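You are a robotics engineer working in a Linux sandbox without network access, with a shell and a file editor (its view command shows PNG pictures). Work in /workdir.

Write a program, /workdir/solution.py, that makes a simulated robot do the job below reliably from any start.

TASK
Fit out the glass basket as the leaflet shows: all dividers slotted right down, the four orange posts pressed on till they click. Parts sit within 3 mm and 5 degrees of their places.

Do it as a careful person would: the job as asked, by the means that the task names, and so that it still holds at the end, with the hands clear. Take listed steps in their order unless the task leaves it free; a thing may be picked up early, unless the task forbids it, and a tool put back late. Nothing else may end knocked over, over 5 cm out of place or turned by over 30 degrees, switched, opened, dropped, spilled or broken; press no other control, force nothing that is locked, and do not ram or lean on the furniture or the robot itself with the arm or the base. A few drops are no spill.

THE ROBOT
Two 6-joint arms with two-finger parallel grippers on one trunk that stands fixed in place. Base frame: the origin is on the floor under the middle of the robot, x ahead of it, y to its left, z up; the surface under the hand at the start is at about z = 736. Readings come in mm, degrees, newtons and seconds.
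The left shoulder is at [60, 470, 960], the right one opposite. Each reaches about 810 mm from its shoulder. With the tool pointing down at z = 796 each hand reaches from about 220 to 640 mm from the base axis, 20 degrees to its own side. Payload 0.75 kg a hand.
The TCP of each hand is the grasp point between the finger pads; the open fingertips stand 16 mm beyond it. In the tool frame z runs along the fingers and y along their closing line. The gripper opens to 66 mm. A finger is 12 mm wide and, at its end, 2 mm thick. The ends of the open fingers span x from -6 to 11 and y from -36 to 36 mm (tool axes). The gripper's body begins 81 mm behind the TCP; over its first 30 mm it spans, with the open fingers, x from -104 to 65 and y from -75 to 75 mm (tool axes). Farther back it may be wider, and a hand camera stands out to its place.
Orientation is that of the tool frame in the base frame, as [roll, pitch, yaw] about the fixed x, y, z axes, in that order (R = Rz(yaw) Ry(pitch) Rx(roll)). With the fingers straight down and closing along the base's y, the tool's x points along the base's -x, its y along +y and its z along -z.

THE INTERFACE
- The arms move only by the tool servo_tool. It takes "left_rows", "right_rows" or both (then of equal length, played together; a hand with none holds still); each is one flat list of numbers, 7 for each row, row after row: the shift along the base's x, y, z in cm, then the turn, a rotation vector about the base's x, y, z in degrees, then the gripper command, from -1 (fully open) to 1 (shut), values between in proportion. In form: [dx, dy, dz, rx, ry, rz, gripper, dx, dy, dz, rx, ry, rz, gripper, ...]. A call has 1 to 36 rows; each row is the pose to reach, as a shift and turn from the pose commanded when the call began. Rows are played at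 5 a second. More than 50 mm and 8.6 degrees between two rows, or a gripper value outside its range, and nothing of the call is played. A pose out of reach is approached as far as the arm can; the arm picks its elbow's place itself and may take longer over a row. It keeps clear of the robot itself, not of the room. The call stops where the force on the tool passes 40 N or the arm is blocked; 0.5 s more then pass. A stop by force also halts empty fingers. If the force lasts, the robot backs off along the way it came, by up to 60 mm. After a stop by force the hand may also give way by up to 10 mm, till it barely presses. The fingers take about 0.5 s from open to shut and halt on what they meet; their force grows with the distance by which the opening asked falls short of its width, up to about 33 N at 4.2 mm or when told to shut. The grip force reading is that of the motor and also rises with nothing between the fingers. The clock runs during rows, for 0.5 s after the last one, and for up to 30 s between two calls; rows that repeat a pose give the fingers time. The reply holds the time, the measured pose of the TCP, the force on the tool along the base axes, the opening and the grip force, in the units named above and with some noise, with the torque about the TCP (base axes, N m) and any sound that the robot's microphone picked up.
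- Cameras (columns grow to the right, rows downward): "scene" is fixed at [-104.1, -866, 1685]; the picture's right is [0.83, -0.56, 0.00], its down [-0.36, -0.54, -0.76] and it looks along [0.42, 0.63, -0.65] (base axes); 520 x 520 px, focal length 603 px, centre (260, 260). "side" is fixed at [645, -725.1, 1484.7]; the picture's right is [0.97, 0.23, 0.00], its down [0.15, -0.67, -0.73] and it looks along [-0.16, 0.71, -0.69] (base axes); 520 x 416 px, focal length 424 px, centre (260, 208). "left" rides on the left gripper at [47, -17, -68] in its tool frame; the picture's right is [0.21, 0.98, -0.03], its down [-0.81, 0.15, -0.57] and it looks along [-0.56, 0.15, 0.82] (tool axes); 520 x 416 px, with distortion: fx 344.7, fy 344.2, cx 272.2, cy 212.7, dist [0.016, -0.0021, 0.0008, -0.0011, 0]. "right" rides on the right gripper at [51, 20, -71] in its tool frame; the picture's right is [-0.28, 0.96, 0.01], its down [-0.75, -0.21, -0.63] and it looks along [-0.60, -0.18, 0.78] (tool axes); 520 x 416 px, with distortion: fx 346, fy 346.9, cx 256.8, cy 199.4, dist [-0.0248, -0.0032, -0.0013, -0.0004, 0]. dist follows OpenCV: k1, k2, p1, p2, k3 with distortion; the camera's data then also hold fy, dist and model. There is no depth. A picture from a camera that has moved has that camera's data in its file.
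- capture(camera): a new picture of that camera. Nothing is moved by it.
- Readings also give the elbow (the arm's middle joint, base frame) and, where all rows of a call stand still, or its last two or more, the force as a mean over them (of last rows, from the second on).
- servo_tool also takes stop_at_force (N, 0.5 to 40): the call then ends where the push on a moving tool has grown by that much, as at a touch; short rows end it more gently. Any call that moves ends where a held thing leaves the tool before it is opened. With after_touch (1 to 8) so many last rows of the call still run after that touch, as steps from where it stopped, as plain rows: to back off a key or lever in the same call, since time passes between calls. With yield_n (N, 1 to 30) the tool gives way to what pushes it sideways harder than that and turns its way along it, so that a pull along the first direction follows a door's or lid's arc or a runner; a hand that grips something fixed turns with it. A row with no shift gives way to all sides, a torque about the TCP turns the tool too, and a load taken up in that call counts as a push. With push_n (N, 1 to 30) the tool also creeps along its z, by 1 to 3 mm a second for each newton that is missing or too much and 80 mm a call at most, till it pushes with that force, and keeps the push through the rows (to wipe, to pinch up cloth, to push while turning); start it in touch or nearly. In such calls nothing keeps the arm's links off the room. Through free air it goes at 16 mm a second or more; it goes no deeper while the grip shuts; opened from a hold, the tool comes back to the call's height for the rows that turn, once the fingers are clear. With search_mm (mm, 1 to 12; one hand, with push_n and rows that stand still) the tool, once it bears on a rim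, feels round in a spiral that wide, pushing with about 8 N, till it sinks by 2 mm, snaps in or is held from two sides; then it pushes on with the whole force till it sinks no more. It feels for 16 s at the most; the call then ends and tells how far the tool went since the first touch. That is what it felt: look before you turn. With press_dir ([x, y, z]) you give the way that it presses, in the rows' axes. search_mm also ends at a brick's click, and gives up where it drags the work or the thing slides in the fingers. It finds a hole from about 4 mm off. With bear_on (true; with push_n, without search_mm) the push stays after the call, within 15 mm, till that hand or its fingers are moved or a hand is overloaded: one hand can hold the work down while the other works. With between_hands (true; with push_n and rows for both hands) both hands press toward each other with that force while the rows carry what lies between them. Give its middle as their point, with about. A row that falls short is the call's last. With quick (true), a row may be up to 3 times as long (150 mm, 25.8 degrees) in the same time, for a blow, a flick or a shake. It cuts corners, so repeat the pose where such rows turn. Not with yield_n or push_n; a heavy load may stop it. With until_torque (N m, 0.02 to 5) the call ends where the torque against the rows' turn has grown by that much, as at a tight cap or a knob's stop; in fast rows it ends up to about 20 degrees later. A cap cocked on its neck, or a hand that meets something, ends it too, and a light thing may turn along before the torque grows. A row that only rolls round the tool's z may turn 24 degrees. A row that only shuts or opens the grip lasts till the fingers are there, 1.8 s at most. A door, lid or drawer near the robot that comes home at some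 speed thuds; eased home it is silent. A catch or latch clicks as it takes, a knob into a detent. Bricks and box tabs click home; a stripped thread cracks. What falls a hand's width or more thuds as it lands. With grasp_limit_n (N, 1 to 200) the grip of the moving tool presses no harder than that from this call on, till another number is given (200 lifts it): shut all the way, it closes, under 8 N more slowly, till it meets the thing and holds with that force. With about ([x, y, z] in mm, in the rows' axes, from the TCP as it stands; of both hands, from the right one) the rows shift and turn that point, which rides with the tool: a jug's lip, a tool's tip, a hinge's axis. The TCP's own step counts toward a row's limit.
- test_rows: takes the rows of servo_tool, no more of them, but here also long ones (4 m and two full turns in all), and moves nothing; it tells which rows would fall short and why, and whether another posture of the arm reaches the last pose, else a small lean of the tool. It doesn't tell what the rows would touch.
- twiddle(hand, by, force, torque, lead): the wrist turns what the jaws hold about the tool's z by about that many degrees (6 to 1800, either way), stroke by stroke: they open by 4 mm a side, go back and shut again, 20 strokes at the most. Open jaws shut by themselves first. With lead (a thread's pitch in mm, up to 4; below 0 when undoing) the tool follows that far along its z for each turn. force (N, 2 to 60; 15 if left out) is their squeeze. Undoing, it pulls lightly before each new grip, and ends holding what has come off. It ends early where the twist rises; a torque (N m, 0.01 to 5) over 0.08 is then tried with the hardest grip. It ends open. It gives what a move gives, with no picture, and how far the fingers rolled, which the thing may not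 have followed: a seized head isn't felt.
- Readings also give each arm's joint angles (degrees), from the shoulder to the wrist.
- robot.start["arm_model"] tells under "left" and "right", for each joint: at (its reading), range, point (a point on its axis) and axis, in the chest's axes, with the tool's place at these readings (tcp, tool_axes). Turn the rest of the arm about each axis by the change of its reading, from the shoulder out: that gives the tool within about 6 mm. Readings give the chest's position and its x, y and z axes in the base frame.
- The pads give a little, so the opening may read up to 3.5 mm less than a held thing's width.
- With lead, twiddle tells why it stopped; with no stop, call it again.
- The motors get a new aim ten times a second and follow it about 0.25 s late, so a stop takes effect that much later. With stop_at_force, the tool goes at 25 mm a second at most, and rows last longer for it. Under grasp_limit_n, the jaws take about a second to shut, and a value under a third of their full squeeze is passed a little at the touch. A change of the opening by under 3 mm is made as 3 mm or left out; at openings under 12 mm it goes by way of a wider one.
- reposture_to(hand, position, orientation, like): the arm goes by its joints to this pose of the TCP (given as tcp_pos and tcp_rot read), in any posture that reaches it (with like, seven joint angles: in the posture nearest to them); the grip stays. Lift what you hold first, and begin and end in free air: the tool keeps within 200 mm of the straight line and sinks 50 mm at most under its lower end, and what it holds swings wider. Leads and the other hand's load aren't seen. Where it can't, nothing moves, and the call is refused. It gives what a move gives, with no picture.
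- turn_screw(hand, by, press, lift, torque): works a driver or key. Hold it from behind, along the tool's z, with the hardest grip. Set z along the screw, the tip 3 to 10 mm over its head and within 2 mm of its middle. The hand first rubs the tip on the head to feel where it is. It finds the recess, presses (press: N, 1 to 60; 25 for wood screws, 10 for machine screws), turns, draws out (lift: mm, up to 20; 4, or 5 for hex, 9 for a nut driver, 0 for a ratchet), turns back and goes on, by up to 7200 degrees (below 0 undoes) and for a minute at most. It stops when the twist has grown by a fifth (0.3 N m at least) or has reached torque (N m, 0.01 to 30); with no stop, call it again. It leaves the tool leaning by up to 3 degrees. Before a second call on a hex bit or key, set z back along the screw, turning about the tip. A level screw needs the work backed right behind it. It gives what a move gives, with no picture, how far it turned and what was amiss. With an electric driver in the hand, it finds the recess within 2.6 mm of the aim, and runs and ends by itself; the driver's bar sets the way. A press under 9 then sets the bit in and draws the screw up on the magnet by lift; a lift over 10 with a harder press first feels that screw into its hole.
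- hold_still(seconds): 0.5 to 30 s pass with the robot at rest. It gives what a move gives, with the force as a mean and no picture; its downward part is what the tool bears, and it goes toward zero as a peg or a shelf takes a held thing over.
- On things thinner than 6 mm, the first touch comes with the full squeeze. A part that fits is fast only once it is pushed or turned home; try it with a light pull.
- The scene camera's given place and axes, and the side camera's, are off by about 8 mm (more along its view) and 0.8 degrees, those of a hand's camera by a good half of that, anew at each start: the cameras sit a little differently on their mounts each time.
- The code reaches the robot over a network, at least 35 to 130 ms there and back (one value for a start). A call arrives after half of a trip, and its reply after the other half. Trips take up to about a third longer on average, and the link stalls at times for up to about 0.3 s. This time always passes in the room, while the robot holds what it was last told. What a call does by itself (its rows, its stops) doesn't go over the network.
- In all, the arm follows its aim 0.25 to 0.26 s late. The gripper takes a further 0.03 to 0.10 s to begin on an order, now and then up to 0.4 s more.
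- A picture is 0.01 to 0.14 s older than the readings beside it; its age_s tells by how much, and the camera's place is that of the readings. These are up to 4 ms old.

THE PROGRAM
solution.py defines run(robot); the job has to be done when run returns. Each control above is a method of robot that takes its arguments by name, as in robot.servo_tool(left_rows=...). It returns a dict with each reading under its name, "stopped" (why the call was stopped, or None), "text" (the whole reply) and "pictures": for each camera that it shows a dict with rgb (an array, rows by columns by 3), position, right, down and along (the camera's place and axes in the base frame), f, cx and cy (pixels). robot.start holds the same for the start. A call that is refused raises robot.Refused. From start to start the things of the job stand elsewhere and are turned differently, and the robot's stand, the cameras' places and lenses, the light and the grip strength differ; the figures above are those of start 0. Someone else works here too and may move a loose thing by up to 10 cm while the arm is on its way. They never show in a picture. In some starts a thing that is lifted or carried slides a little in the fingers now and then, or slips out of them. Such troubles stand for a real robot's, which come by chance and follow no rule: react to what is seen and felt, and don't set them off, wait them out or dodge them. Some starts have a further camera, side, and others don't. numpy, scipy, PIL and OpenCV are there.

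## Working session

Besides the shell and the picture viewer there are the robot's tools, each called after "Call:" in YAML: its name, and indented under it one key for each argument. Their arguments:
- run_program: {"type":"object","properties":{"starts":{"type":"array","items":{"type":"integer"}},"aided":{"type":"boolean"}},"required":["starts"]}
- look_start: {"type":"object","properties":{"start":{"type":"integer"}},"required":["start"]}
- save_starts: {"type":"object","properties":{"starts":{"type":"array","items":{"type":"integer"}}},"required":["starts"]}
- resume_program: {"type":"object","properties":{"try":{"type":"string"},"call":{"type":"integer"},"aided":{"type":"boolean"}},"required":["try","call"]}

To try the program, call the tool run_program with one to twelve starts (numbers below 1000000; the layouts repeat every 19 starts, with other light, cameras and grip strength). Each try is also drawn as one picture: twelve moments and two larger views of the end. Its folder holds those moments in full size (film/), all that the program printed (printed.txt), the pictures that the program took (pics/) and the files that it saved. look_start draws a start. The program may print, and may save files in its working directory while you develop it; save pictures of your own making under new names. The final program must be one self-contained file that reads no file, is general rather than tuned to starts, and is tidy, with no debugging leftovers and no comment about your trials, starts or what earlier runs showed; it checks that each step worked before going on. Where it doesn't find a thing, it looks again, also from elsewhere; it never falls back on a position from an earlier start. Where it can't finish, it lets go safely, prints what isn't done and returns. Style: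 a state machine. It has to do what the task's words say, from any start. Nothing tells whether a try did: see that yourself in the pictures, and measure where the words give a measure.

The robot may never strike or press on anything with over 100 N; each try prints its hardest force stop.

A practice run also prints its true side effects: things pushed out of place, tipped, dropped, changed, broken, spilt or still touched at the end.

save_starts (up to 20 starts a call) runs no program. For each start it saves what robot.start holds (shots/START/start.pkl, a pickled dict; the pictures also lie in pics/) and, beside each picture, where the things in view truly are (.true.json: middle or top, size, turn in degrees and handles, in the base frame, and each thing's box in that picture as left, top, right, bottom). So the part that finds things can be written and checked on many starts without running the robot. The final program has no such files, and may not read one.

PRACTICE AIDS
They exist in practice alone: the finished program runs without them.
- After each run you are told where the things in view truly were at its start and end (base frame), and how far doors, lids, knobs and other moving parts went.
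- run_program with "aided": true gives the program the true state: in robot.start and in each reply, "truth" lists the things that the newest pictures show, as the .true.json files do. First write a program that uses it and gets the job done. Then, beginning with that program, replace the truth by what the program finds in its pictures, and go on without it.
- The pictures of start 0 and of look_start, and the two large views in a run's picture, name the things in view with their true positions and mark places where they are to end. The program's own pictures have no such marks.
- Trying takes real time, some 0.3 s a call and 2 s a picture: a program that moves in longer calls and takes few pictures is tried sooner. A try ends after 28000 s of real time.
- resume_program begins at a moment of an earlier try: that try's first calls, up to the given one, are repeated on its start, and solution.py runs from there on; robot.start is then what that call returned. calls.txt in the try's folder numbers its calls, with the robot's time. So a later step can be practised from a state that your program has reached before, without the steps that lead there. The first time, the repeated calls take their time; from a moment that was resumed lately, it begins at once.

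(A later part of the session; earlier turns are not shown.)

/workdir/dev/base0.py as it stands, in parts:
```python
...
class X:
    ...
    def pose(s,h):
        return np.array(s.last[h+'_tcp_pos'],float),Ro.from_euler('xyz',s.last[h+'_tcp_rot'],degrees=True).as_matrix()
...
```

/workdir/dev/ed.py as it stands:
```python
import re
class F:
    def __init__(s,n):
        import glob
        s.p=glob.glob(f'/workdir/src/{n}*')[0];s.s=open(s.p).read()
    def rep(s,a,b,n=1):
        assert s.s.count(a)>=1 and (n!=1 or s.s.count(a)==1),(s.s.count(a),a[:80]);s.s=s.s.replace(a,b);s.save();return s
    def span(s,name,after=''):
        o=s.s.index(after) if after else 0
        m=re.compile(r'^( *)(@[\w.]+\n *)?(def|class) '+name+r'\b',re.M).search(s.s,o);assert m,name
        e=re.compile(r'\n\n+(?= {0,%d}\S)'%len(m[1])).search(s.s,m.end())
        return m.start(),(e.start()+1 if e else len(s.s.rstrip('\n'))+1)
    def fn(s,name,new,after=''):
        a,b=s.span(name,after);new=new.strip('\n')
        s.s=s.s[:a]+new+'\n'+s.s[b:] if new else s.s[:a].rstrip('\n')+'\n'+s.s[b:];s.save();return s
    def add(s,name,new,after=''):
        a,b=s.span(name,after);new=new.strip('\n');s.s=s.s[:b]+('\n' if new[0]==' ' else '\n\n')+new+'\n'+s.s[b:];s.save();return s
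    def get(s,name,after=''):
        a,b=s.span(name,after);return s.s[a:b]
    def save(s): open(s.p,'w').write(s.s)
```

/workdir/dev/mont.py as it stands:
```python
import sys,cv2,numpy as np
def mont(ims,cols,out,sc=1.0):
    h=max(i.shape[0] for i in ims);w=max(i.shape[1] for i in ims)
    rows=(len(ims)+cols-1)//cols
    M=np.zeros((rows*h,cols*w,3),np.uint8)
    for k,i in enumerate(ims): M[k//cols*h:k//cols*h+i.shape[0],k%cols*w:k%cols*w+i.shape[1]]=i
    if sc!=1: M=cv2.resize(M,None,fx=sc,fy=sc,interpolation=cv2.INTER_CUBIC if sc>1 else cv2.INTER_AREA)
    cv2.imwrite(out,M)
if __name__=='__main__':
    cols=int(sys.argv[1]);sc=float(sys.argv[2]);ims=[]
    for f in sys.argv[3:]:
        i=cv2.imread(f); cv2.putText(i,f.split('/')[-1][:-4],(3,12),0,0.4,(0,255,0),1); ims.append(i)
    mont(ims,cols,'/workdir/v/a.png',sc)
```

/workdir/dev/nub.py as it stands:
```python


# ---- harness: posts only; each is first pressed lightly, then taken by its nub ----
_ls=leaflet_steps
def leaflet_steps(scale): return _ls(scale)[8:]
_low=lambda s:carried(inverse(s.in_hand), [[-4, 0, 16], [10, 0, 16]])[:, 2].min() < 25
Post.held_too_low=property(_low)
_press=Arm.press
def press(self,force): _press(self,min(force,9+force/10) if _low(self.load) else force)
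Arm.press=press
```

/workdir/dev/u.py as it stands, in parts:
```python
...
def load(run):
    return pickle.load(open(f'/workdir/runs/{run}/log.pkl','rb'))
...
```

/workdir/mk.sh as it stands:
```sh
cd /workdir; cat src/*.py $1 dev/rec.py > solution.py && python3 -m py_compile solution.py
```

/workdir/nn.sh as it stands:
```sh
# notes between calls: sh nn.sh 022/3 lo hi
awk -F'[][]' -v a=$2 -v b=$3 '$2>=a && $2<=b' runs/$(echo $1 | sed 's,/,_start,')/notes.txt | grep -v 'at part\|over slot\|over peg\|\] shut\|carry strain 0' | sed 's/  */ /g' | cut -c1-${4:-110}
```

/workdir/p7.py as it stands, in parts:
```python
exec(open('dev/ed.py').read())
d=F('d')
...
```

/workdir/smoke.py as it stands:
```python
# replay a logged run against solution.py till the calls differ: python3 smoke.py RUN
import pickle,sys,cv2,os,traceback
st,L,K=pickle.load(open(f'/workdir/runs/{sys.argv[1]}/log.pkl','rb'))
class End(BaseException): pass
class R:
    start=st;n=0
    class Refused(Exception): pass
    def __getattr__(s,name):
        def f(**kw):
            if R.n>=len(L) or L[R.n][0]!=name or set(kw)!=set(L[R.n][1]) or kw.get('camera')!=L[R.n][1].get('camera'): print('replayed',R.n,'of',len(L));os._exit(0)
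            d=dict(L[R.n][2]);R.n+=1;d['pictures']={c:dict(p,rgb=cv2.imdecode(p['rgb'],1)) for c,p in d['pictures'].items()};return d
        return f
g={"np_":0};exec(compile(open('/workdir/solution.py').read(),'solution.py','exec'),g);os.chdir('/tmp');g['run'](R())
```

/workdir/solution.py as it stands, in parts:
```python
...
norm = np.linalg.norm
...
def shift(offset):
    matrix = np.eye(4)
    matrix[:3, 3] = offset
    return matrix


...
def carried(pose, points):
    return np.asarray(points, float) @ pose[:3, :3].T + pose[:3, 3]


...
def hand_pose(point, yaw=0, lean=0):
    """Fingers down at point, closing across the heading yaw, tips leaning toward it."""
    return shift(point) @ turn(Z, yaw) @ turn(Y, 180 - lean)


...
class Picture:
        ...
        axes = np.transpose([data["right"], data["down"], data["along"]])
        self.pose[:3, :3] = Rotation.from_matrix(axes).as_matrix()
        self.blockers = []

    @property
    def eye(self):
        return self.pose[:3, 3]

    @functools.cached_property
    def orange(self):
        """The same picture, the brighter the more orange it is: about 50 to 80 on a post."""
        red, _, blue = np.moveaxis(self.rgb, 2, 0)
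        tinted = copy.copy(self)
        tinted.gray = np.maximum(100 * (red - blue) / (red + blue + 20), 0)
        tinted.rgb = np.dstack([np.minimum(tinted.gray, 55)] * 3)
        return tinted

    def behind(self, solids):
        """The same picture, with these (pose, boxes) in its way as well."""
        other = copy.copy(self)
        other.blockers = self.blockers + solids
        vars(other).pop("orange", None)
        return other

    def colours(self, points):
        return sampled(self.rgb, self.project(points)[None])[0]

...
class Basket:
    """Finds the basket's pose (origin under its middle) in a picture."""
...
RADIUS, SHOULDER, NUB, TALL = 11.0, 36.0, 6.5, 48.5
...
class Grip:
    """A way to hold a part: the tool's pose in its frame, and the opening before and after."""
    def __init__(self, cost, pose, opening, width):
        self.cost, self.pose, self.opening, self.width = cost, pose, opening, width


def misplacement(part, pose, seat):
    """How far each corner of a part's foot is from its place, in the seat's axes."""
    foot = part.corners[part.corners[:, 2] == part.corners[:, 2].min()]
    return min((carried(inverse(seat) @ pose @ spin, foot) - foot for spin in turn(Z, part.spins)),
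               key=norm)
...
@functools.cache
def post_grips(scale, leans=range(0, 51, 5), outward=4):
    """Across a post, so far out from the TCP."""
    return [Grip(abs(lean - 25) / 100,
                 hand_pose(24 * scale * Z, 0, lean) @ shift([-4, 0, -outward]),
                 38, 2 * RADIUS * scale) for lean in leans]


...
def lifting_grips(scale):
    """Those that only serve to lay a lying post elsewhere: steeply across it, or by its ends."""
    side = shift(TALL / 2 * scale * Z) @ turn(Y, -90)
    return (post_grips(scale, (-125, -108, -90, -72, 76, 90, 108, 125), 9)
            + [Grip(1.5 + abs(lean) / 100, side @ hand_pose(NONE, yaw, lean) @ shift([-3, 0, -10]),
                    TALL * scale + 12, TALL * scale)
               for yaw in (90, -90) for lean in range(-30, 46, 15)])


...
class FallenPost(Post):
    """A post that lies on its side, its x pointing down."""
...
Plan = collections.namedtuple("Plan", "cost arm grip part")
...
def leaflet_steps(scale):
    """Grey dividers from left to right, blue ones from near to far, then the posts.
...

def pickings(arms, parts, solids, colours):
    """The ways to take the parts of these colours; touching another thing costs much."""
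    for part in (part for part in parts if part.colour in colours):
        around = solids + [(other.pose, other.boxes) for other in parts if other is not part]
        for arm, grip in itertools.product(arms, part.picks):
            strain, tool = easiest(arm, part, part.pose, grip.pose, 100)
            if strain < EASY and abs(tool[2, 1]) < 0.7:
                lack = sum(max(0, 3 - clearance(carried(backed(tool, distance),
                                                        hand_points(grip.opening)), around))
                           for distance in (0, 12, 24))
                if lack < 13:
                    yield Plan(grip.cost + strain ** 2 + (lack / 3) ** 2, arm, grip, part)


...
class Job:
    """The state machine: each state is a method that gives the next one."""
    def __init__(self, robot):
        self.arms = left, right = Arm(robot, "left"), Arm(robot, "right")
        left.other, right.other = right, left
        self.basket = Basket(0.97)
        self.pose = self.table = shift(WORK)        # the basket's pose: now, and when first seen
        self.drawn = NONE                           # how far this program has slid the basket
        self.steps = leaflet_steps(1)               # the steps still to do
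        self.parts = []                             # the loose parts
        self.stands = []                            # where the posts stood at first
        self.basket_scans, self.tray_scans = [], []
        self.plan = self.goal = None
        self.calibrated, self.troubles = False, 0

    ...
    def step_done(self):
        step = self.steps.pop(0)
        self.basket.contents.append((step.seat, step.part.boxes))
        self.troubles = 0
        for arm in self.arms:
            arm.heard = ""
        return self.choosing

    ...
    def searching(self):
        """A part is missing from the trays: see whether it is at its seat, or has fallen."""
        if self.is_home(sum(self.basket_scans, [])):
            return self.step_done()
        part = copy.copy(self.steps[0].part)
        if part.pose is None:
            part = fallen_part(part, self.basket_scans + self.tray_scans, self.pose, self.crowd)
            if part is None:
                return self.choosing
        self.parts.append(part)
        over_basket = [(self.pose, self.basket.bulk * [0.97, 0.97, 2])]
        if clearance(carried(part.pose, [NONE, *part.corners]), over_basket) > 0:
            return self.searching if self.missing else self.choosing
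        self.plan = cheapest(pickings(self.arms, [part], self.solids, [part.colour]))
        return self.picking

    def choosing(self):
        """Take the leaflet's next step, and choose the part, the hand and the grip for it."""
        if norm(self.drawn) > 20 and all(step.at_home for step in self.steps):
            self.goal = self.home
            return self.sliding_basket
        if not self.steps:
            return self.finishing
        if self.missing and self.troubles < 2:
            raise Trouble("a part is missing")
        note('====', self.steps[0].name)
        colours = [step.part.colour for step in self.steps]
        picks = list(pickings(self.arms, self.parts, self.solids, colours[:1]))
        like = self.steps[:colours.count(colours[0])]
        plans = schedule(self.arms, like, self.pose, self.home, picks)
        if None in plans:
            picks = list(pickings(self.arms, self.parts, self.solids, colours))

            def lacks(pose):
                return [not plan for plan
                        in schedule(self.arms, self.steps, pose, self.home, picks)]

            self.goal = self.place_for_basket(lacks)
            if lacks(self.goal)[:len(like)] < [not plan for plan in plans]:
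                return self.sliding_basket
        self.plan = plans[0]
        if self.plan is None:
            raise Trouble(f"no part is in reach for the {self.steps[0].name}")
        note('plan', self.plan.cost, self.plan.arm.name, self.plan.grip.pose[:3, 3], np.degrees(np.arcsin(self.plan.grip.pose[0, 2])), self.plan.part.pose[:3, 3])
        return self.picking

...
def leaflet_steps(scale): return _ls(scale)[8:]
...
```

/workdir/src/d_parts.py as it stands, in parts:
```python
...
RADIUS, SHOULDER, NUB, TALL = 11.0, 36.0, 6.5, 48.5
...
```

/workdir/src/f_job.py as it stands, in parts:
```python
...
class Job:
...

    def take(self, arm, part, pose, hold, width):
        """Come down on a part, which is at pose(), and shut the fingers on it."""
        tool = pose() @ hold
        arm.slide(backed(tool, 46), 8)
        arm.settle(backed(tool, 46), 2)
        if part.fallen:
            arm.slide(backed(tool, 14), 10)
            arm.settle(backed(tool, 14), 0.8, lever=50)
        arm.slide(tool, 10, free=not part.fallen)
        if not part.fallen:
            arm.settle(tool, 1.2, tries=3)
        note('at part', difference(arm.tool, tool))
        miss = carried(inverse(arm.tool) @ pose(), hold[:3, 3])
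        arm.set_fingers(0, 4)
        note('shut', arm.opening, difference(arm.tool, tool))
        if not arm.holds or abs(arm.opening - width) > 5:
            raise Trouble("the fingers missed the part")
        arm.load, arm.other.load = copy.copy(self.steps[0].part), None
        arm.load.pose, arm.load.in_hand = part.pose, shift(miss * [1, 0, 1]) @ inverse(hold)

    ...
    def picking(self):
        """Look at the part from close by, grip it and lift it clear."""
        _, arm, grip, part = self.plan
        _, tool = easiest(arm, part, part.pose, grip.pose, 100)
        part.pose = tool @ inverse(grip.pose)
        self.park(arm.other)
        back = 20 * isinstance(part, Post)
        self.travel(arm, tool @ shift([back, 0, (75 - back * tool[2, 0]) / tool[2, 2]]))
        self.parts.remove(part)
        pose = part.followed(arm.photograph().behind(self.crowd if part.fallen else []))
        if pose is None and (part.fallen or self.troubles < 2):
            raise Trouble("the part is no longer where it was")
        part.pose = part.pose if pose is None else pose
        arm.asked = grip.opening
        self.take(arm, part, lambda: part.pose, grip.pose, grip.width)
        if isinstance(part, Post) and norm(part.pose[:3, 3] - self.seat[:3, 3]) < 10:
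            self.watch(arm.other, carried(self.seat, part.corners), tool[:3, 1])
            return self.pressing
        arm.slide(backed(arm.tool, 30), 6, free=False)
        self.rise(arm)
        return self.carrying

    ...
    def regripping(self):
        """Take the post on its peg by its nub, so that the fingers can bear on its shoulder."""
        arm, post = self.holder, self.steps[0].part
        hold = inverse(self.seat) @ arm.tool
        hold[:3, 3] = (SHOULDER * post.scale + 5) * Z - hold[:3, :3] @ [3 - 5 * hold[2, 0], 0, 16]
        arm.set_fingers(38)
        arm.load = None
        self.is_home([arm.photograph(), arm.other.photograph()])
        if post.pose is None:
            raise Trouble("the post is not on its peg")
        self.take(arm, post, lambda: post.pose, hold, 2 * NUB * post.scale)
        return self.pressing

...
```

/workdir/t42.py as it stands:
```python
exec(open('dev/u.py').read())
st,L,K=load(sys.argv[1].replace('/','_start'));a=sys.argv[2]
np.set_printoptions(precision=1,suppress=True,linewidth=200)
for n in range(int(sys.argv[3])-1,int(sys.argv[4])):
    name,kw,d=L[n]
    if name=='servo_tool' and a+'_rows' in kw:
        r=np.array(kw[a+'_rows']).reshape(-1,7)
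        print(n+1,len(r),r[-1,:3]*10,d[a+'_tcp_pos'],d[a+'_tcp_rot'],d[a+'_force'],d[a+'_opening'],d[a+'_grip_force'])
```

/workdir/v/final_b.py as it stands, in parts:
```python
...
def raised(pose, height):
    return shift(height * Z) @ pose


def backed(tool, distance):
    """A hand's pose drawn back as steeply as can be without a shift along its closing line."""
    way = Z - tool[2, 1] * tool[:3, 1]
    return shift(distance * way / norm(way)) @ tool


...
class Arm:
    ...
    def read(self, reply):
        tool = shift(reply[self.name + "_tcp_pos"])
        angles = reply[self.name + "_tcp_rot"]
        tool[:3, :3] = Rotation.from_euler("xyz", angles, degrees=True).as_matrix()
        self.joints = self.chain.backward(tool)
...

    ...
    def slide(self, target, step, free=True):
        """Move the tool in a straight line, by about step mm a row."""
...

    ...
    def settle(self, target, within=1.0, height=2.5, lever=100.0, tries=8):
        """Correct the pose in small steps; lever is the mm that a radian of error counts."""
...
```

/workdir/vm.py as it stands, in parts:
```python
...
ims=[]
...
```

View /workdir/v/a.png

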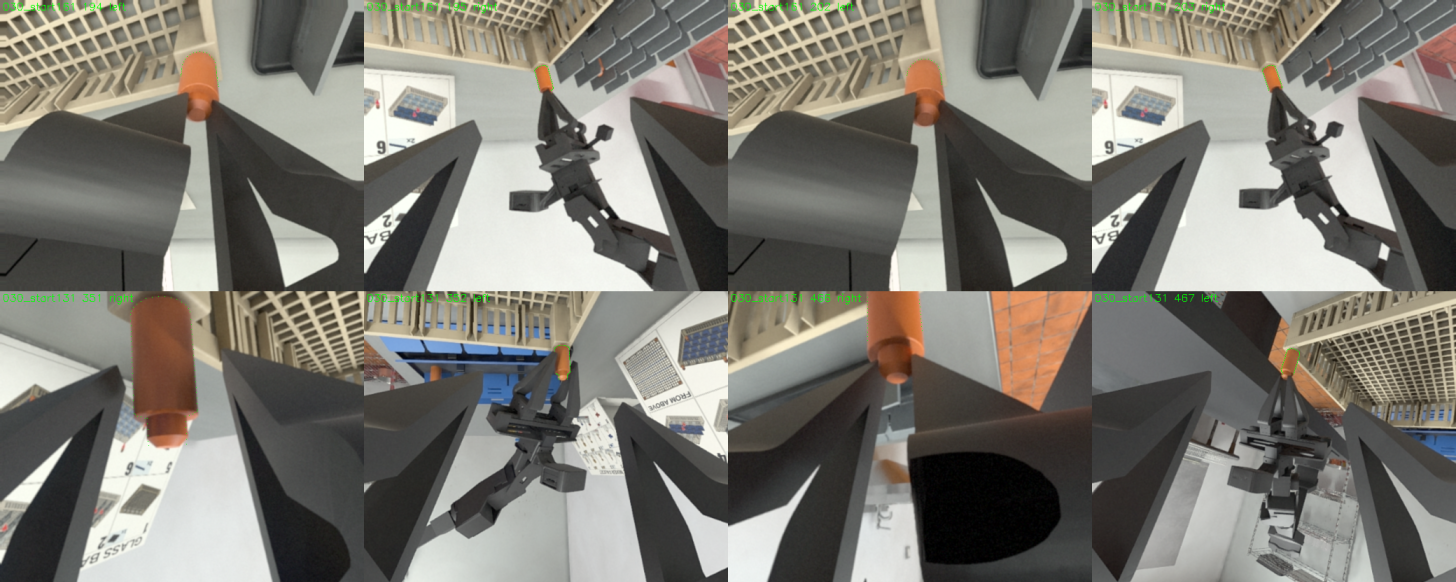

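```bash
cd /workdir && cat > /tmp/e.py <<'E'
exec(open('dev/ed.py').read())
f=F('f_')
f.rep('''    def take(self, arm, part, pose, hold, width):
        """Come down on a part, which is at pose(), and shut the fingers on it."""
''','''    def take(self, arm, part, pose, hold, width, landing=False):
        """Come down on a part, which is at pose(), and shut the fingers on it.

        landing: the fingertips may come to rest on something.
        """
''')
f.rep('''        if part.fallen:
            arm.slide(backed(tool, 14), 10)
            arm.settle(backed(tool, 14), 0.8, lever=50)
        arm.slide(tool, 10, free=not part.fallen)
        if not part.fallen:
''','''        if landing:
            arm.slide(backed(tool, 14), 10)
            arm.settle(backed(tool, 14), 0.8, lever=50)
        arm.slide(tool, 10, free=not landing)
        if not landing:
''')
f.rep('grip.pose, grip.width)','grip.pose, grip.width, part.fallen)')
f.rep('(SHOULDER * post.scale + 5) * Z','(SHOULDER * post.scale + 1) * Z')
f.rep('''        self.take(arm, post, lambda: post.pose, hold, 2 * NUB * post.scale)
''','''        arm.slide(raised(post.pose @ hold, 25), 8)
        arm.asked = 15
        self.take(arm, post, lambda: post.pose, hold, 2 * NUB * post.scale, True)
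''')
E
python3 /tmp/e.py; sed -i '/^_ls=/d;/^def leaflet_steps/d' dev/nub.py; sh mk.sh dev/nub.py && timeout 200 python3 -u smoke.py 029_start152 2>&1 | tail -3 | cut -c1-200
```

```text
replayed 382 of 428
```

Call:
run_program:
  starts: [161,162,153,131]
  aided: true

```text
start 161: the program ran to its end; ended at 1356 s after 795 calls; force stops 7, the hardest at 46 N; side effects: none; picture: runs/031_start161/film.png
truly, at the start (base frame, mm): beige glass basket middle [419.0, 140.0, 775.0], turned -82.0 degrees; grey divider middle [379.0, 539.0, 766.0], turned -179.0 degrees; blue divider middle [507.0, -118.0, 766.0], turned 178.0 degrees; grey divider middle [381.0, 487.0, 766.0], turned -179.0 degrees; blue divider middle [505.0, -170.0, 766.0], turned 178.0 degrees; grey divider middle [382.0, 436.0, 766.0], turned -179.0 degrees; blue divider middle [504.0, -221.0, 766.0], turned 178.0 degrees; grey divider middle [383.0, 385.0, 766.0], turned -179.0 degrees; blue divider middle [502.0, -272.0, 766.0], turned 178.0 degrees; orange stacking post middle [262.0, 459.0, 761.0], turned -11.0 degrees; orange stacking post middle [376.0, -190.0, 761.0], turned 74.0 degrees; orange stacking post middle [624.0, -199.0, 761.0], turned -73.0 degrees; black drain tray middle [381.0, 462.0, 746.0], turned -89.0 degrees; black drain tray middle [505.0, -195.0, 746.0], turned -92.0 degrees
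truly, at the end (base frame, mm): beige glass basket middle [420.0, 142.0, 775.0], turned -82.0 degrees; grey divider middle [407.0, 237.0, 770.0], turned -172.0 degrees; blue divider middle [389.0, 138.0, 770.0], turned -82.0 degrees; grey divider middle [416.0, 174.0, 770.0], turned -172.0 degrees; blue divider middle [515.0, 155.0, 770.0], turned -82.0 degrees; grey divider middle [424.0, 111.0, 770.0], turned -172.0 degrees; blue divider middle [326.0, 129.0, 770.0], turned -82.0 degrees; grey divider middle [433.0, 48.0, 770.0], turned 8.0 degrees; blue divider middle [452.0, 147.0, 770.0], turned -82.0 degrees; orange stacking post middle [308.0, 524.0, 748.0], turned -172.0 degrees; orange stacking post middle [376.0, -191.0, 761.0], turned 74.0 degrees; orange stacking post middle [551.0, 315.0, 825.0], turned -37.0 degrees; orange stacking post middle [593.0, 11.0, 825.0], turned -85.0 degrees; black drain tray middle [389.0, 462.0, 746.0], turned -89.0 degrees; black drain tray middle [504.0, -196.0, 746.0], turned -92.0 degrees; new white cartridge middle [589.0, -399.0, 771.0], turned -82.0 degrees
picking: stopped in row 8 (left hand): the held thing left the tool; the commanded pose is now the measured one
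choosing: a part is missing
pressing: the part has not entered its seat
picking: stopped in row 2 (left hand): the force on the tool passed its limit at 41 N (the readings are from after the stop); the commanded pose is now the measured one
picking: stopped in row 2 (left hand): the force on the tool passed its limit at 42 N (the readings are from after the stop); the commanded pose is now the measured one
picking: stopped in row 2 (left hand): the force on the tool passed its limit at 46 N (the readings are from after the stop); the commanded pose is now the measured one
picking: stopped in row 2 (left hand): the force on the tool passed its limit at 42 N (the readings are from after the stop); the commanded pose is now the measured one
picking: stopped in row 2 (left hand): the force on the tool passed its limit at 45 N (the readings are from after the stop); the commanded pose is now the measured one
picking: stopped in row 2 (left hand): the force on the tool passed its limit at 40 N (the readings are from after the stop); the commanded pose is now the measured one
picking: stopped in row 2 (left hand): the force on the tool passed its limit at 43 N (the readings are from after the stop); the commanded pose is now the measured one
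Not done: near left post
Not done: near right post

start 162: the program ran to its end; ended at 937 s after 588 calls; force stops 0; side effects: none; picture: runs/031_start162/film.png
truly, at the start (base frame, mm): beige glass basket middle [536.0, 31.0, 788.0], turned -98.0 degrees; grey divider middle [600.0, 448.0, 779.0], turned 167.0 degrees; blue divider middle [520.0, -232.0, 779.0], turned 176.0 degrees; grey divider middle [588.0, 393.0, 779.0], turned 167.0 degrees; blue divider middle [515.0, -302.0, 779.0], turned -180.0 degrees; grey divider middle [575.0, 339.0, 779.0], turned 167.0 degrees; blue divider middle [515.0, -358.0, 779.0], turned 0.0 degrees; grey divider middle [563.0, 285.0, 779.0], turned 167.0 degrees; blue divider middle [516.0, -414.0, 779.0], turned 0.0 degrees; orange stacking post middle [456.0, 395.0, 773.0], turned -98.0 degrees; orange stacking post middle [386.0, -331.0, 773.0], turned -90.0 degrees; orange stacking post middle [707.0, 337.0, 773.0], turned -15.0 degrees; orange stacking post middle [644.0, -329.0, 773.0], turned -54.0 degrees; black drain tray middle [515.0, -330.0, 757.0], turned -90.0 degrees
truly, at the end (base frame, mm): beige glass basket middle [536.0, 28.0, 788.0], turned -96.0 degrees; grey divider middle [547.0, 131.0, 784.0], turned 173.0 degrees; blue divider middle [639.0, 16.0, 784.0], turned -96.0 degrees; grey divider middle [539.0, 62.0, 784.0], turned 173.0 degrees; blue divider middle [502.0, 31.0, 784.0], turned -96.0 degrees; grey divider middle [532.0, -6.0, 784.0], turned 174.0 degrees; blue divider middle [570.0, 24.0, 784.0], turned 84.0 degrees; grey divider middle [524.0, -75.0, 784.0], turned -6.0 degrees; blue divider middle [432.0, 40.0, 784.0], turned 84.0 degrees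; orange stacking post middle [389.0, 212.0, 843.0], turned -44.0 degrees; orange stacking post middle [352.0, -119.0, 843.0], turned -145.0 degrees; orange stacking post middle [720.0, 174.0, 843.0], turned -18.0 degrees; orange stacking post middle [682.0, -156.0, 843.0], turned -36.0 degrees; black drain tray middle [515.0, -330.0, 757.0], turned -90.0 degrees; black drain tray middle [581.0, 366.0, 757.0], turned -103.0 degrees; new white cartridge middle [585.0, -512.0, 781.0], turned -96.0 degrees
picking: stopped in row 5 (right hand): the held thing left the tool; the commanded pose is now the measured one
choosing: a part is missing

start 153: the program ran to its end; ended at 716 s after 447 calls; force stops 0; side effects: none; picture: runs/031_start153/film.png
truly, at the start (base frame, mm): beige glass basket middle [532.0, -30.0, 789.0], turned -105.0 degrees; grey divider middle [570.0, 358.0, 781.0], turned 164.0 degrees; blue divider middle [542.0, 261.0, 781.0], turned 165.0 degrees; grey divider middle [556.0, 310.0, 781.0], turned 164.0 degrees; blue divider middle [414.0, -303.0, 781.0], turned 175.0 degrees; grey divider middle [416.0, -267.0, 781.0], turned -4.0 degrees; blue divider middle [410.0, -353.0, 781.0], turned 175.0 degrees; grey divider middle [529.0, 213.0, 781.0], turned 164.0 degrees; blue divider middle [405.0, -403.0, 781.0], turned 175.0 degrees; orange stacking post middle [438.0, 317.0, 775.0], turned 41.0 degrees; orange stacking post middle [313.0, -318.0, 775.0], turned 29.0 degrees; orange stacking post middle [661.0, 254.0, 775.0], turned 21.0 degrees; orange stacking post middle [542.0, -339.0, 775.0], turned -31.0 degrees; black drain tray middle [412.0, -328.0, 760.0], turned -95.0 degrees; black drain tray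 middle [549.0, 286.0, 760.0], turned -106.0 degrees
truly, at the end (base frame, mm): beige glass basket middle [530.0, -27.0, 789.0], turned -106.0 degrees; grey divider middle [556.0, 63.0, 785.0], turned 164.0 degrees; blue divider middle [441.0, -2.0, 785.0], turned 74.0 degrees; grey divider middle [539.0, 3.0, 785.0], turned 164.0 degrees; blue divider middle [501.0, -18.0, 785.0], turned -106.0 degrees; grey divider middle [505.0, -116.0, 785.0], turned -16.0 degrees; blue divider middle [560.0, -35.0, 785.0], turned -106.0 degrees; grey divider middle [522.0, -57.0, 785.0], turned 165.0 degrees; blue divider middle [620.0, -52.0, 785.0], turned -106.0 degrees; orange stacking post middle [346.0, -130.0, 838.0], turned 71.0 degrees; orange stacking post middle [714.0, 77.0, 838.0], turned -20.0 degrees; orange stacking post middle [634.0, -211.0, 838.0], turned 27.0 degrees; black drain tray middle [412.0, -328.0, 760.0], turned -95.0 degrees; new white cartridge middle [465.0, -577.0, 786.0], turned -102.0 degrees; black drain tray middle [549.0, 286.0, 760.0], turned -106.0 degrees; red cross handle middle [459.0, -702.0, 844.0], turned -102.0 degrees

start 131: the program ran to its end; ended at 695 s after 442 calls; force stops 0; side effects: none; picture: runs/031_start131/film.png
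truly, at the start (base frame, mm): beige glass basket middle [452.0, -24.0, 785.0], turned -85.0 degrees; grey divider middle [459.0, 433.0, 777.0], turned -171.0 degrees; blue divider middle [486.0, -285.0, 777.0], turned -167.0 degrees; grey divider middle [465.0, 408.0, 777.0], turned -171.0 degrees; blue divider middle [492.0, -336.0, 777.0], turned -171.0 degrees; grey divider middle [472.0, 343.0, 777.0], turned -171.0 degrees; blue divider middle [506.0, -399.0, 777.0], turned -171.0 degrees; grey divider middle [480.0, 293.0, 777.0], turned 19.0 degrees; blue divider middle [513.0, -449.0, 777.0], turned -171.0 degrees; orange stacking post middle [346.0, 358.0, 771.0], turned 27.0 degrees; orange stacking post middle [386.0, -392.0, 771.0], turned -25.0 degrees; orange stacking post middle [585.0, 387.0, 771.0], turned 95.0 degrees; orange stacking post middle [618.0, -356.0, 771.0], turned -148.0 degrees; black drain tray middle [502.0, -374.0, 756.0], turned -81.0 degrees
truly, at the end (base frame, mm): beige glass basket middle [451.0, -23.0, 785.0], turned -85.0 degrees; grey divider middle [443.0, 71.0, 781.0], turned -175.0 degrees; blue divider middle [545.0, -14.0, 781.0], turned -85.0 degrees; grey divider middle [448.0, 9.0, 781.0], turned -175.0 degrees; blue divider middle [357.0, -31.0, 781.0], turned -85.0 degrees; grey divider middle [454.0, -54.0, 781.0], turned -175.0 degrees; blue divider middle [420.0, -25.0, 781.0], turned -85.0 degrees; grey divider middle [458.0, -117.0, 781.0], turned -175.0 degrees; blue divider middle [482.0, -20.0, 781.0], turned -85.0 degrees; orange stacking post middle [287.0, 115.0, 834.0], turned 18.0 degrees; orange stacking post middle [312.0, -187.0, 834.0], turned -94.0 degrees; orange stacking post middle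 [589.0, 140.0, 834.0], turned 115.0 degrees; orange stacking post middle [614.0, -161.0, 834.0], turned -158.0 degrees; black drain tray middle [469.0, 368.0, 756.0], turned -81.0 degrees; black drain tray middle [502.0, -373.0, 756.0], turned -82.0 degrees; new white cartridge middle [599.0, -511.0, 782.0], turned -86.0 degrees
```

```bash
cd /workdir && for r in 161 162 153 131; do echo == $r; awk '/far left post/{f=1} f' runs/031_start$r/notes.txt | grep "\] press\|shut\|heard\|TROUBLE" | sed 's/  */ /g;s/\] shut \([0-9.]*\).*/] shut \1/;s/REPLY.*snap.*/SNAP/' | cut -c1-44 | tr '\n' ' '; echo; done; n=$(grep -m1 "near left post" runs/031_start161/notes.txt | tr -dc 0-9); sh nn.sh 031/161 $n $((n+135)) 130 | grep -v "is_at\|\] post \["
```

```text
== 161
[390] shut 19.50 [402] TROUBLE pressing the part has not ente [426] press 11.20 [2.2, 0.0, 11.4] [439] shut 11.80 [442] SNAP [442] press 22 [8.5, -1.0, 26.0] [457] shut 19.20 [470] press 11.20 [-3.5, -0.8, 12.9] [483] shut 11.80 [486] SNAP [486] press 22 [9.2, 5.8, 28.6] [506] TROUBLE picking stopped in row 2 (left [552] TROUBLE picking stopped in row 2 (left [598] TROUBLE picking stopped in row 2 (left [645] TROUBLE picking stopped in row 2 (left [692] TROUBLE picking stopped in row 2 (left [740] TROUBLE picking stopped in row 2 (left [791] TROUBLE picking stopped in row 2 (left 
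== 162
[408] shut 21.30 [420] press 11.20 [4.3, -2.7, 14.1] [434] shut 12.90 [437] SNAP [437] press 22 [0.0, -1.1, 26.4] [450] shut 21.00 [465] press 11.20 [7.2, 2.5, 13.7] [479] shut 12.90 [482] SNAP [482] press 22 [6.1, 2.9, 25.9] [511] shut 21.30 [525] press 11.20 [4.0, -2.4, 6.8] [539] shut 12.90 [542] SNAP [542] press 22 [-1.3, 0.7, 27.4] [555] shut 21.30 [575] shut 12.90 [578] SNAP [578] press 22 [3.7, 3.4, 23.8] 
== 153
[281] shut 18.80 [302] shut 11.60 [305] SNAP [305] press 22 [2.7, -1.6, 26.2] [318] shut 18.80 [330] press 11.20 [0.5, -0.4, 11.9] [342] shut 11.60 [345] SNAP [345] press 22 [2.2, 0.0, 27.1] [373] shut 19.10 [393] shut 11.60 [396] SNAP [396] press 22 [-1.5, 1.7, 28.2] [411] shut 19.10 [434] shut 11.60 [437] SNAP [437] press 22 [1.5, 2.8, 26.7] 
== 131
[285] shut 19.20 [302] press 11.20 [-0.1, -0.6, 12.4] [316] shut 11.60 [319] SNAP [319] press 22 [-3.1, 2.1, 26.1] [334] shut 19.60 [347] SNAP [347] press 11.20 [1.3, 0.8, 14.5] [361] shut 19.60 [375] press 11.20 [3.5, -4.2, 10.3] [389] shut 12.00 [392] SNAP [392] press 22 [0.6, -0.3, 28.0] [406] shut 19.60 [418] press 11.20 [4.0, 4.8, 5.7] [429] shut 12.00 [432] SNAP [432] press 22 [-3.2, -0.4, 25.6] 
[492] basket [-0.03 -0.59 -0.06]
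[492] seated 0.96 0.52 [0.96 0.96] [-0.19 0.48]
[492] ==== near left post
[492] plan 0.98 left [-4.32 0. 31.34] 50.00 [302.88 501.02 748.92]
[497] fallen followed 0.96 [-0. 0.01 -0.29 0.75 -0.94 -0.01]
[506] REPLY {'stopped': 'stopped in row 2 (left hand): the force on the tool passed its limit at 41 N (the readings are from after
[506] TROUBLE picking stopped in row 2 (left hand): the force on the tool passed its limit at 41 N (the readings are from after th
[527] basket [ 0.06 -0.93 0.35]
[545] found ['orange']
[545] seated 0.00 4.02 [0. 0. 0. 0. 0. 0. 0. 0.] [-3.16 0.62]
[545] fallen 0.88 [301.54 523.71 14.69] [-1. -0. 0.02] 99.01
[545] ==== near left post
[545] plan 0.97 left [-4.32 0. 31.34] 50.00 [305.1 501.28 748.27]
[549] fallen followed 0.96 [-0. 0.01 -0.52 0.39 -0.99 -0.01]
[552] REPLY {'stopped': 'stopped in row 2 (left hand): the force on the tool passed its limit at 42 N (the readings are from after
[552] TROUBLE picking stopped in row 2 (left hand): the force on the tool passed its limit at 42 N (the readings are from after th
[573] basket [-0.02 0.12 0.07]
[591] found ['orange']
[591] seated 0.00 4.58 [0. 0. 0. 0. 0. 0. 0. 0.] [-1.33 -0.29]
[591] fallen 0.86 [303.64 523.06 14.49] [-1. -0. 0.] 98.76
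[591] ==== near left post
[591] plan 0.97 left [-4.32 0. 31.34] 50.00 [307.1 500.6 748.54]
[595] fallen followed 0.95 [-0. -0. 0. 0.45 -0.74 0.01]
[598] REPLY {'stopped': 'stopped in row 2 (left hand): the force on the tool passed its limit at 46 N (the readings are from after
[598] TROUBLE picking stopped in row 2 (left hand): the force on the tool passed its limit at 46 N (the readings are from after th
[619] basket [-0. -0.05 -0.11]
```

```bash
cd /workdir && python3 t42.py 031/161 left 496 508; python3 t42.py 031/161 left 548 553; grep -n "TROUBLE\|\] fallen " runs/031_start161/notes.txt | cut -c1-110 | head -5; grep "\] plan" runs/031_start161/notes.txt | tail -7;  python3 vm.py s1 031/161:497-497 031/161:549-549 031/161:530-535
```

```text
496 4 [ -2.2  -2.6 -65.7] [290.1, 565.2, 828.7] [177.2, -38.7, -78.9] [1.6, 1.8, 2.9] 65.6 0.0
498 6 [  5.6 -36.6 -29.2] [295.1, 528.5, 798.9] [177.0, -38.8, -79.2] [1.4, 2.0, 3.5] 37.8 0.0
499 4 [  5.3   4.3 -30.9] [294.7, 527.7, 767.0] [177.9, -38.8, -80.4] [-2.2, -1.9, 2.9] 37.8 0.1
500 1 [0.8 1.5 1.1] [294.7, 528.2, 766.7] [177.6, -38.8, -79.8] [-1.7, -3.0, 1.0] 37.8 0.0
501 1 [1.5 1.2 1.8] [297.8, 530.5, 767.6] [177.6, -38.7, -79.4] [-1.9, -3.0, 0.7] 37.8 0.2
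502 1 [-6.1 -5.4 -0.2] [296.9, 530.4, 767.4] [178.0, -38.7, -80.4] [2.7, 1.6, -1.9] 37.8 0.0
503 1 [ 0.4 -0.6  0.6] [294.8, 528.4, 767.2] [177.3, -38.8, -79.7] [2.7, 2.5, -1.9] 37.8 0.1
504 1 [6.3 5.3 1.4] [294.9, 528.4, 767.2] [177.3, -38.9, -79.6] [-1.2, -0.8, -2.4] 37.8 0.1
505 1 [1.8 1.5 1.2] [295.3, 528.6, 767.2] [177.5, -38.8, -79.7] [-1.6, -0.6, -2.8] 37.8 0.0
506 2 [ -3.   -2.8 -19.7] [298.0, 529.6, 765.6] [-179.4, -39.3, -83.3] [-1.5, 0.5, 5.5] 37.4 0.0
507 3 [0. 0. 0.] [297.8, 529.6, 765.7] [-179.4, -39.3, -83.3] [-0.4, 0.0, 4.2] 37.4 0.0
508 9 [  0.1   3.3 125.2] [296.1, 529.9, 884.2] [179.9, -38.7, -82.3] [-0.8, -1.0, -4.8] 37.8 0.1
548 4 [  0.   -0.9 -59.4] [290.6, 565.6, 826.6] [177.0, -38.3, -78.9] [1.0, 1.5, 2.1] 65.6 0.0
550 6 [  6.4 -35.7 -28.2] [296.0, 529.4, 799.6] [177.4, -38.5, -79.6] [1.4, 2.4, 2.4] 37.8 0.0
551 4 [  6.    3.8 -32. ] [297.8, 529.5, 766.7] [177.7, -38.9, -80.2] [-4.8, -1.6, 6.7] 37.4 0.0
552 2 [  0.1  -0.4 -14. ] [299.7, 529.6, 765.9] [180.0, -39.4, -83.2] [-0.4, -0.2, 6.1] 37.4 0.1
553 3 [0. 0. 0.] [299.6, 529.6, 766.0] [180.0, -39.4, -83.2] [-0.9, 0.0, 4.5] 37.8 0.1
92:[142] TROUBLE picking stopped in row 8 (left hand): the held thing left the tool; the commanded pose is now
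103:[181] fallen 0.86 [350.83 411.68  26.36] [ 0.   -1.    0.02] 88.91
106:[185] fallen followed 0.74 [-0.01 -0.01  0.    0.24  0.08 -1.24]
201:[341] TROUBLE choosing a part is missing 
210:[380] fallen 0.88 [299.34 523.46  15.35] [-1.   -0.    0.02] 98.98
[492] plan 0.98 left [-4.32  0.   31.34] 50.00 [302.88 501.02 748.92]
[545] plan 0.97 left [-4.32  0.   31.34] 50.00 [305.1  501.28 748.27]
[591] plan 0.97 left [-4.32  0.   31.34] 50.00 [307.1  500.6  748.54]
[637] plan 0.97 left [-4.32  0.   31.34] 50.00 [307.28 501.13 749.11]
[684] plan 0.97 left [-4.32  0.   31.34] 50.00 [307.75 499.98 748.41]
[731] plan 0.97 left [-4.32  0.   31.34] 50.00 [310.39 499.9  747.76]
[779] plan 0.97 left [-4.32  0.   31.34] 50.00 [310.49 500.66 749.21]
```

View /workdir/v/a.png

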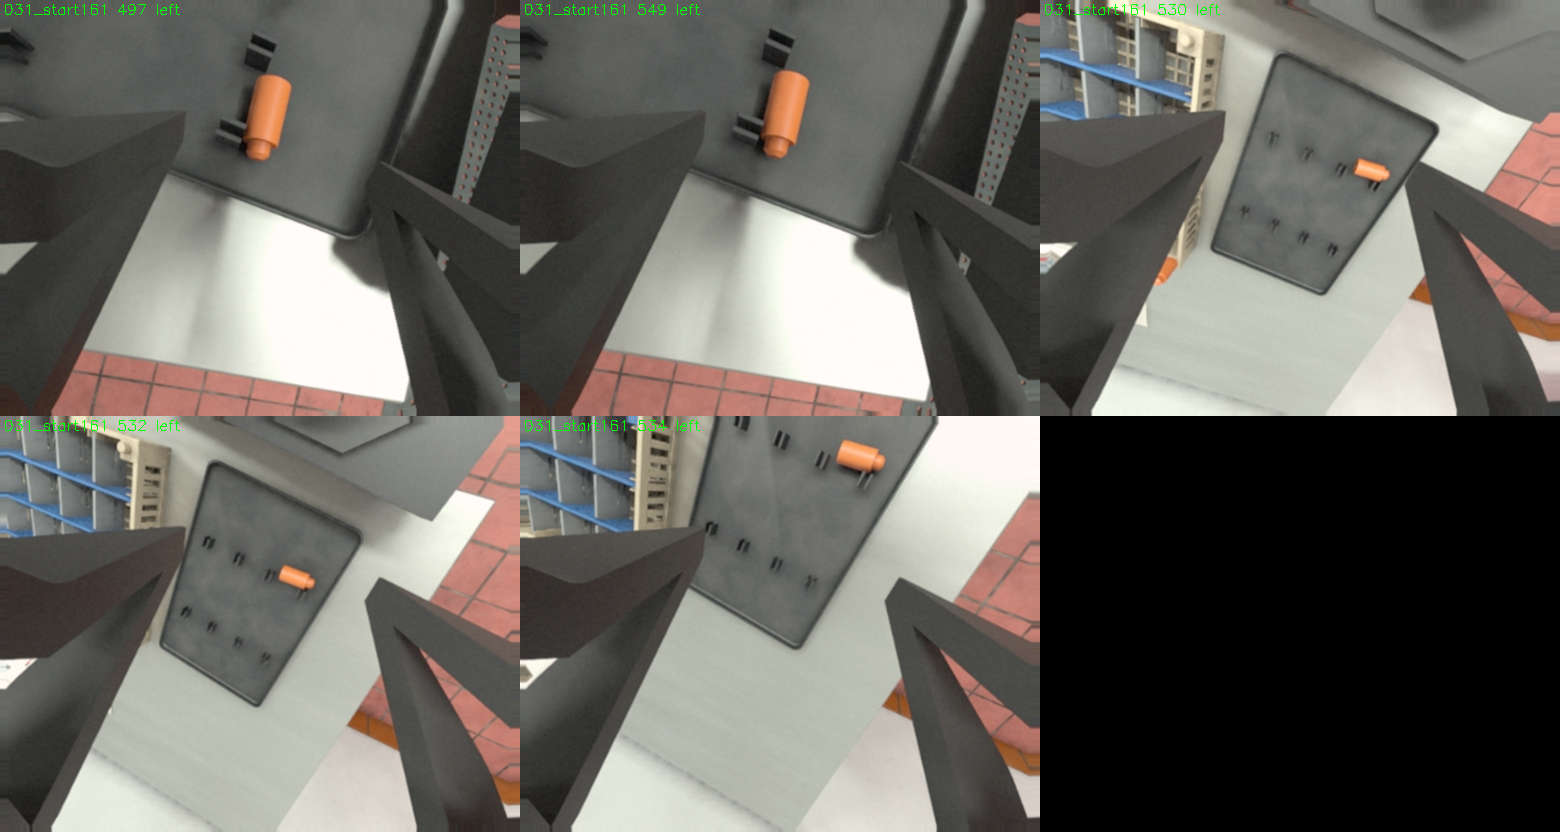

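```bash
cd /workdir && cat > /tmp/e.py <<'E'
exec(open('dev/ed.py').read())
d=F('d_')
d.rep('''        self.cost, self.pose, self.opening, self.width = cost, pose, opening, width
''','''        self.cost, self.pose, self.opening, self.width = cost, pose, opening, width
        self.tips = carried(pose, [[3, opening / 2, 16], [3, -opening / 2, 16]])

    def resembles(self, other):
        """Whether both put the fingertips at about the same spots."""
        return norm(np.abs(self.tips).max(0) - np.abs(other.tips).max(0)) < 10
''')
d.fn('post_grips','''
@functools.cache
def post_grips(scale, leans=range(0, 51, 5), outward=4, height=24):
    """Across a post at this height over its foot, so far out from the TCP."""
    return [Grip(abs(lean - 25) / 100 + (24 - height) / 20,
                 hand_pose(height * scale * Z, 0, lean) @ shift([-4, 0, -outward]),
                 38, 2 * RADIUS * scale) for lean in leans]
''')
d.rep('''    return (post_grips(scale, (-125, -108, -90, -72, 76, 90, 108, 125), 9)
''','''    leans = -125, -108, -90, -72, 76, 90, 108, 125
    return (post_grips(scale, leans, 9) + post_grips(scale, leans, 9, 7)
''')
f=F('f_')
f.rep('''def pickings(arms, parts, solids, colours):
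    """The ways to take the parts of these colours; touching another thing costs much."""
''','''def pickings(arms, parts, solids, colours, failed=()):
    """The ways to take the parts of these colours.

    Touching another thing costs much, and so does a grip like one that has failed.
    """
''')
f.rep('''                if lack < 13:
                    yield Plan(grip.cost + strain ** 2 + (lack / 3) ** 2, arm, grip, part)
''','''                cost = grip.cost + 10 * part.fallen * sum(map(grip.resembles, failed))
                if lack < 13:
                    yield Plan(cost + strain ** 2 + (lack / 3) ** 2, arm, grip, part)
''')
f.rep('''        self.basket_scans, self.tray_scans = [], []
        self.plan''','''        self.failed = []                            # the grips that failed since one last held
        self.basket_scans, self.tray_scans = [], []
        self.plan''')
f.rep('self.solids, [part.colour]))','self.solids, [part.colour], self.failed))')
f.rep('self.solids, colours[:1]))','self.solids, colours[:1], self.failed))')
f.rep('''        self.take(arm, part, lambda: part.pose, grip.pose, grip.width, part.fallen)
''','''        self.failed.append(grip)
        self.take(arm, part, lambda: part.pose, grip.pose, grip.width, part.fallen)
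        self.failed = []
''')
E
cp -r src v/src_031; cp solution.py v/sol_031.py; python3 /tmp/e.py; cat smoke.py; cat > /tmp/t.py <<'E'
exec(open('dev/u.py').read())
p=FallenPost(.95)
for g in p.picks: print(round(g.cost,2),np.abs(g.tips).max(0),''.join('x' if g.resembles(h) else '.' for h in p.picks))
E
python3 /tmp/t.py
```

```text
# replay a logged run against solution.py till the calls differ: python3 smoke.py RUN
import pickle,sys,cv2,os,traceback
st,L,K=pickle.load(open(f'/workdir/runs/{sys.argv[1]}/log.pkl','rb'))
class End(BaseException): pass
class R:
    start=st;n=0
    class Refused(Exception): pass
    def __getattr__(s,name):
        def f(**kw):
            if R.n>=len(L) or L[R.n][0]!=name or set(kw)!=set(L[R.n][1]) or kw.get('camera')!=L[R.n][1].get('camera'): print('replayed',R.n,'of',len(L));os._exit(0)
            d=dict(L[R.n][2]);R.n+=1;d['pictures']={c:dict(p,rgb=cv2.imdecode(p['rgb'],1)) for c,p in d['pictures'].items()};return d
        return f
g={"np_":0};exec(compile(open('/workdir/solution.py').read(),'solution.py','exec'),g);os.chdir('/tmp');g['run'](R())
0.81 [ 5.24 19.   18.06] xxxxxxxxxxxxxxx.....xx............
0.74 [ 4.63 19.   17.45] xxxxxxxxxxxxx.xx....xx............
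0.67 [ 3.94 19.   16.93] xxxxxxxxxxxxx.xx...xxx............
0.25 [ 6.01 19.   19.07] xxxxxxxxxxxxxxx.....xx............
0.32 [ 6.42 19.   19.83] xxxxxxxxxxxxxxx......x............
0.39 [ 6.73 19.   20.63] xxxxxxxxxxxxxx.......x............
1.5 [ 6.31 19.   26.  ] xxxxxxxxxxxxxx....................
1.33 [ 6.97 19.   24.01] xxxxxxxxxxxxxx....................
1.15 [ 7.  19.  21.8] xxxxxxxxxxxxxx....................
0.97 [ 6.35 19.   19.69] xxxxxxxxxxxxxxx.....xx............
0.51 [ 7.03 19.   22.08] xxxxxxxxxxxxxx....................
0.65 [ 7.  19.  23.8] xxxxxxxxxxxxxx....................
0.83 [ 6.35 19.   25.91] xxxxxxxxxxxxxx....................
1.0 [ 5.16 19.   27.63] x..xxxxxxxxxxx....................
2.35 [ 6.31 19.    9.85] xxxxx....x....xxxxxxxx............
2.18 [ 6.97 19.    7.86] .xx...........xxxxxxxx............
2.0 [ 7.   19.    5.65] ..............xxxxxxxx............
1.82 [ 6.35 19.    3.54] ..............xxxxxxxx............
1.36 [ 7.03 19.    5.93] ..............xxxxxxxx............
1.5 [ 7.   19.    7.65] ..x...........xxxxxxxx............
1.68 [ 6.35 19.    9.76] xxxx.....x....xxxxxxxx............
1.85 [ 5.16 19.   11.48] xxxxxx...x....xxxxxxxx............
1.8 [ 5.2   3.   52.07] ......................xxxxxxxxxxxx
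1.65 [ 5.8   1.55 52.07] ......................xxxxxxxxxxxx
1.5 [ 6.    0.   52.07] ......................xxxxxxxxxxxx
1.65 [ 5.8   1.55 52.07] ......................xxxxxxxxxxxx
1.8 [ 5.2   3.   52.07] ......................xxxxxxxxxxxx
1.95 [ 4.24  4.24 52.07] ......................xxxxxxxxxxxx
1.8 [ 5.2   3.   52.07] ......................xxxxxxxxxxxx
1.65 [ 5.8   1.55 52.07] ......................xxxxxxxxxxxx
1.5 [ 6.    0.   52.07] ......................xxxxxxxxxxxx
1.65 [ 5.8   1.55 52.07] ......................xxxxxxxxxxxx
1.8 [ 5.2   3.   52.07] ......................xxxxxxxxxxxx
1.95 [ 4.24  4.24 52.07] ......................xxxxxxxxxxxx
```

```bash
cd /workdir && cat > mkresume.py <<'E'
# python3 mkresume.py SOLUTION RUN CALL -> dev/resume.py: a harness that restores the job's state at that call
import pickle,sys,cv2,os,numpy as np
st,L,K=pickle.load(open(f'/workdir/runs/{sys.argv[2]}/log.pkl','rb'));N=int(sys.argv[3]);J=[]
A=lambda a:f'np.array({np.array(a).tolist()})'
def dump():
    j=J[0];o=['','','_init=Job.__init__','def _restored(self,robot):','    _init(self,robot)']
    for k,a in enumerate(j.arms):
        for f in('base','offsets','camera','mount','trim','balance','aim','slack'): o.append(f'    self.arms[{k}].{f}={A(getattr(a,f))}')
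    for f in('pose','table','drawn'): o.append(f'    self.{f}={A(getattr(j,f))}')
    o+=[f'    self.stands=list({A(j.stands)});self.basket=Basket({float(j.basket.scale)});self.calibrated=True;self.steps=leaflet_steps(self.basket.scale)',
        f'    for _ in range({12-len(j.steps)}): self.step_done()','Job.__init__=_restored','Job.calibrating=Job.recovering','']
    open('/workdir/dev/resume.py','w').write('\n'.join(o));print('saved',len(j.steps));sys.stdout.flush();os._exit(0)
class R:
    start=st;n=0
    class Refused(Exception): pass
    def __getattr__(s,name):
        def f(**kw):
            if R.n==N: dump()
            if L[R.n][0]!=name: print('diverged',R.n);sys.stdout.flush();os._exit(0)
            d=dict(L[R.n][2]);R.n+=1;d['pictures']={c:dict(p,rgb=cv2.imdecode(p['rgb'],1)) for c,p in d['pictures'].items()};return d
        return f
g={};exec(compile(open(sys.argv[1]).read(),'solution.py','exec'),g)
i=g['Job'].__init__
def init(s,r): J.append(s);i(s,r)
g['Job'].__init__=init;os.chdir('/tmp');g['run'](R())
E
python3 mkresume.py v/sol_031.py 031_start161 492 && sh mk.sh dev/resume.py; sed -n 491,494p runs/031_start161/calls.txt | cut -c1-100
```

```text
picking: stopped in row 8 (left hand): the held thing left the tool; the commanded pose is now the measured one
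choosing: a part is missing
pressing: the part has not entered its seat
saved 2
491 810.0 s capture
492 810.0 s capture
493 813.9 s servo_tool
494 821.7 s servo_tool
```

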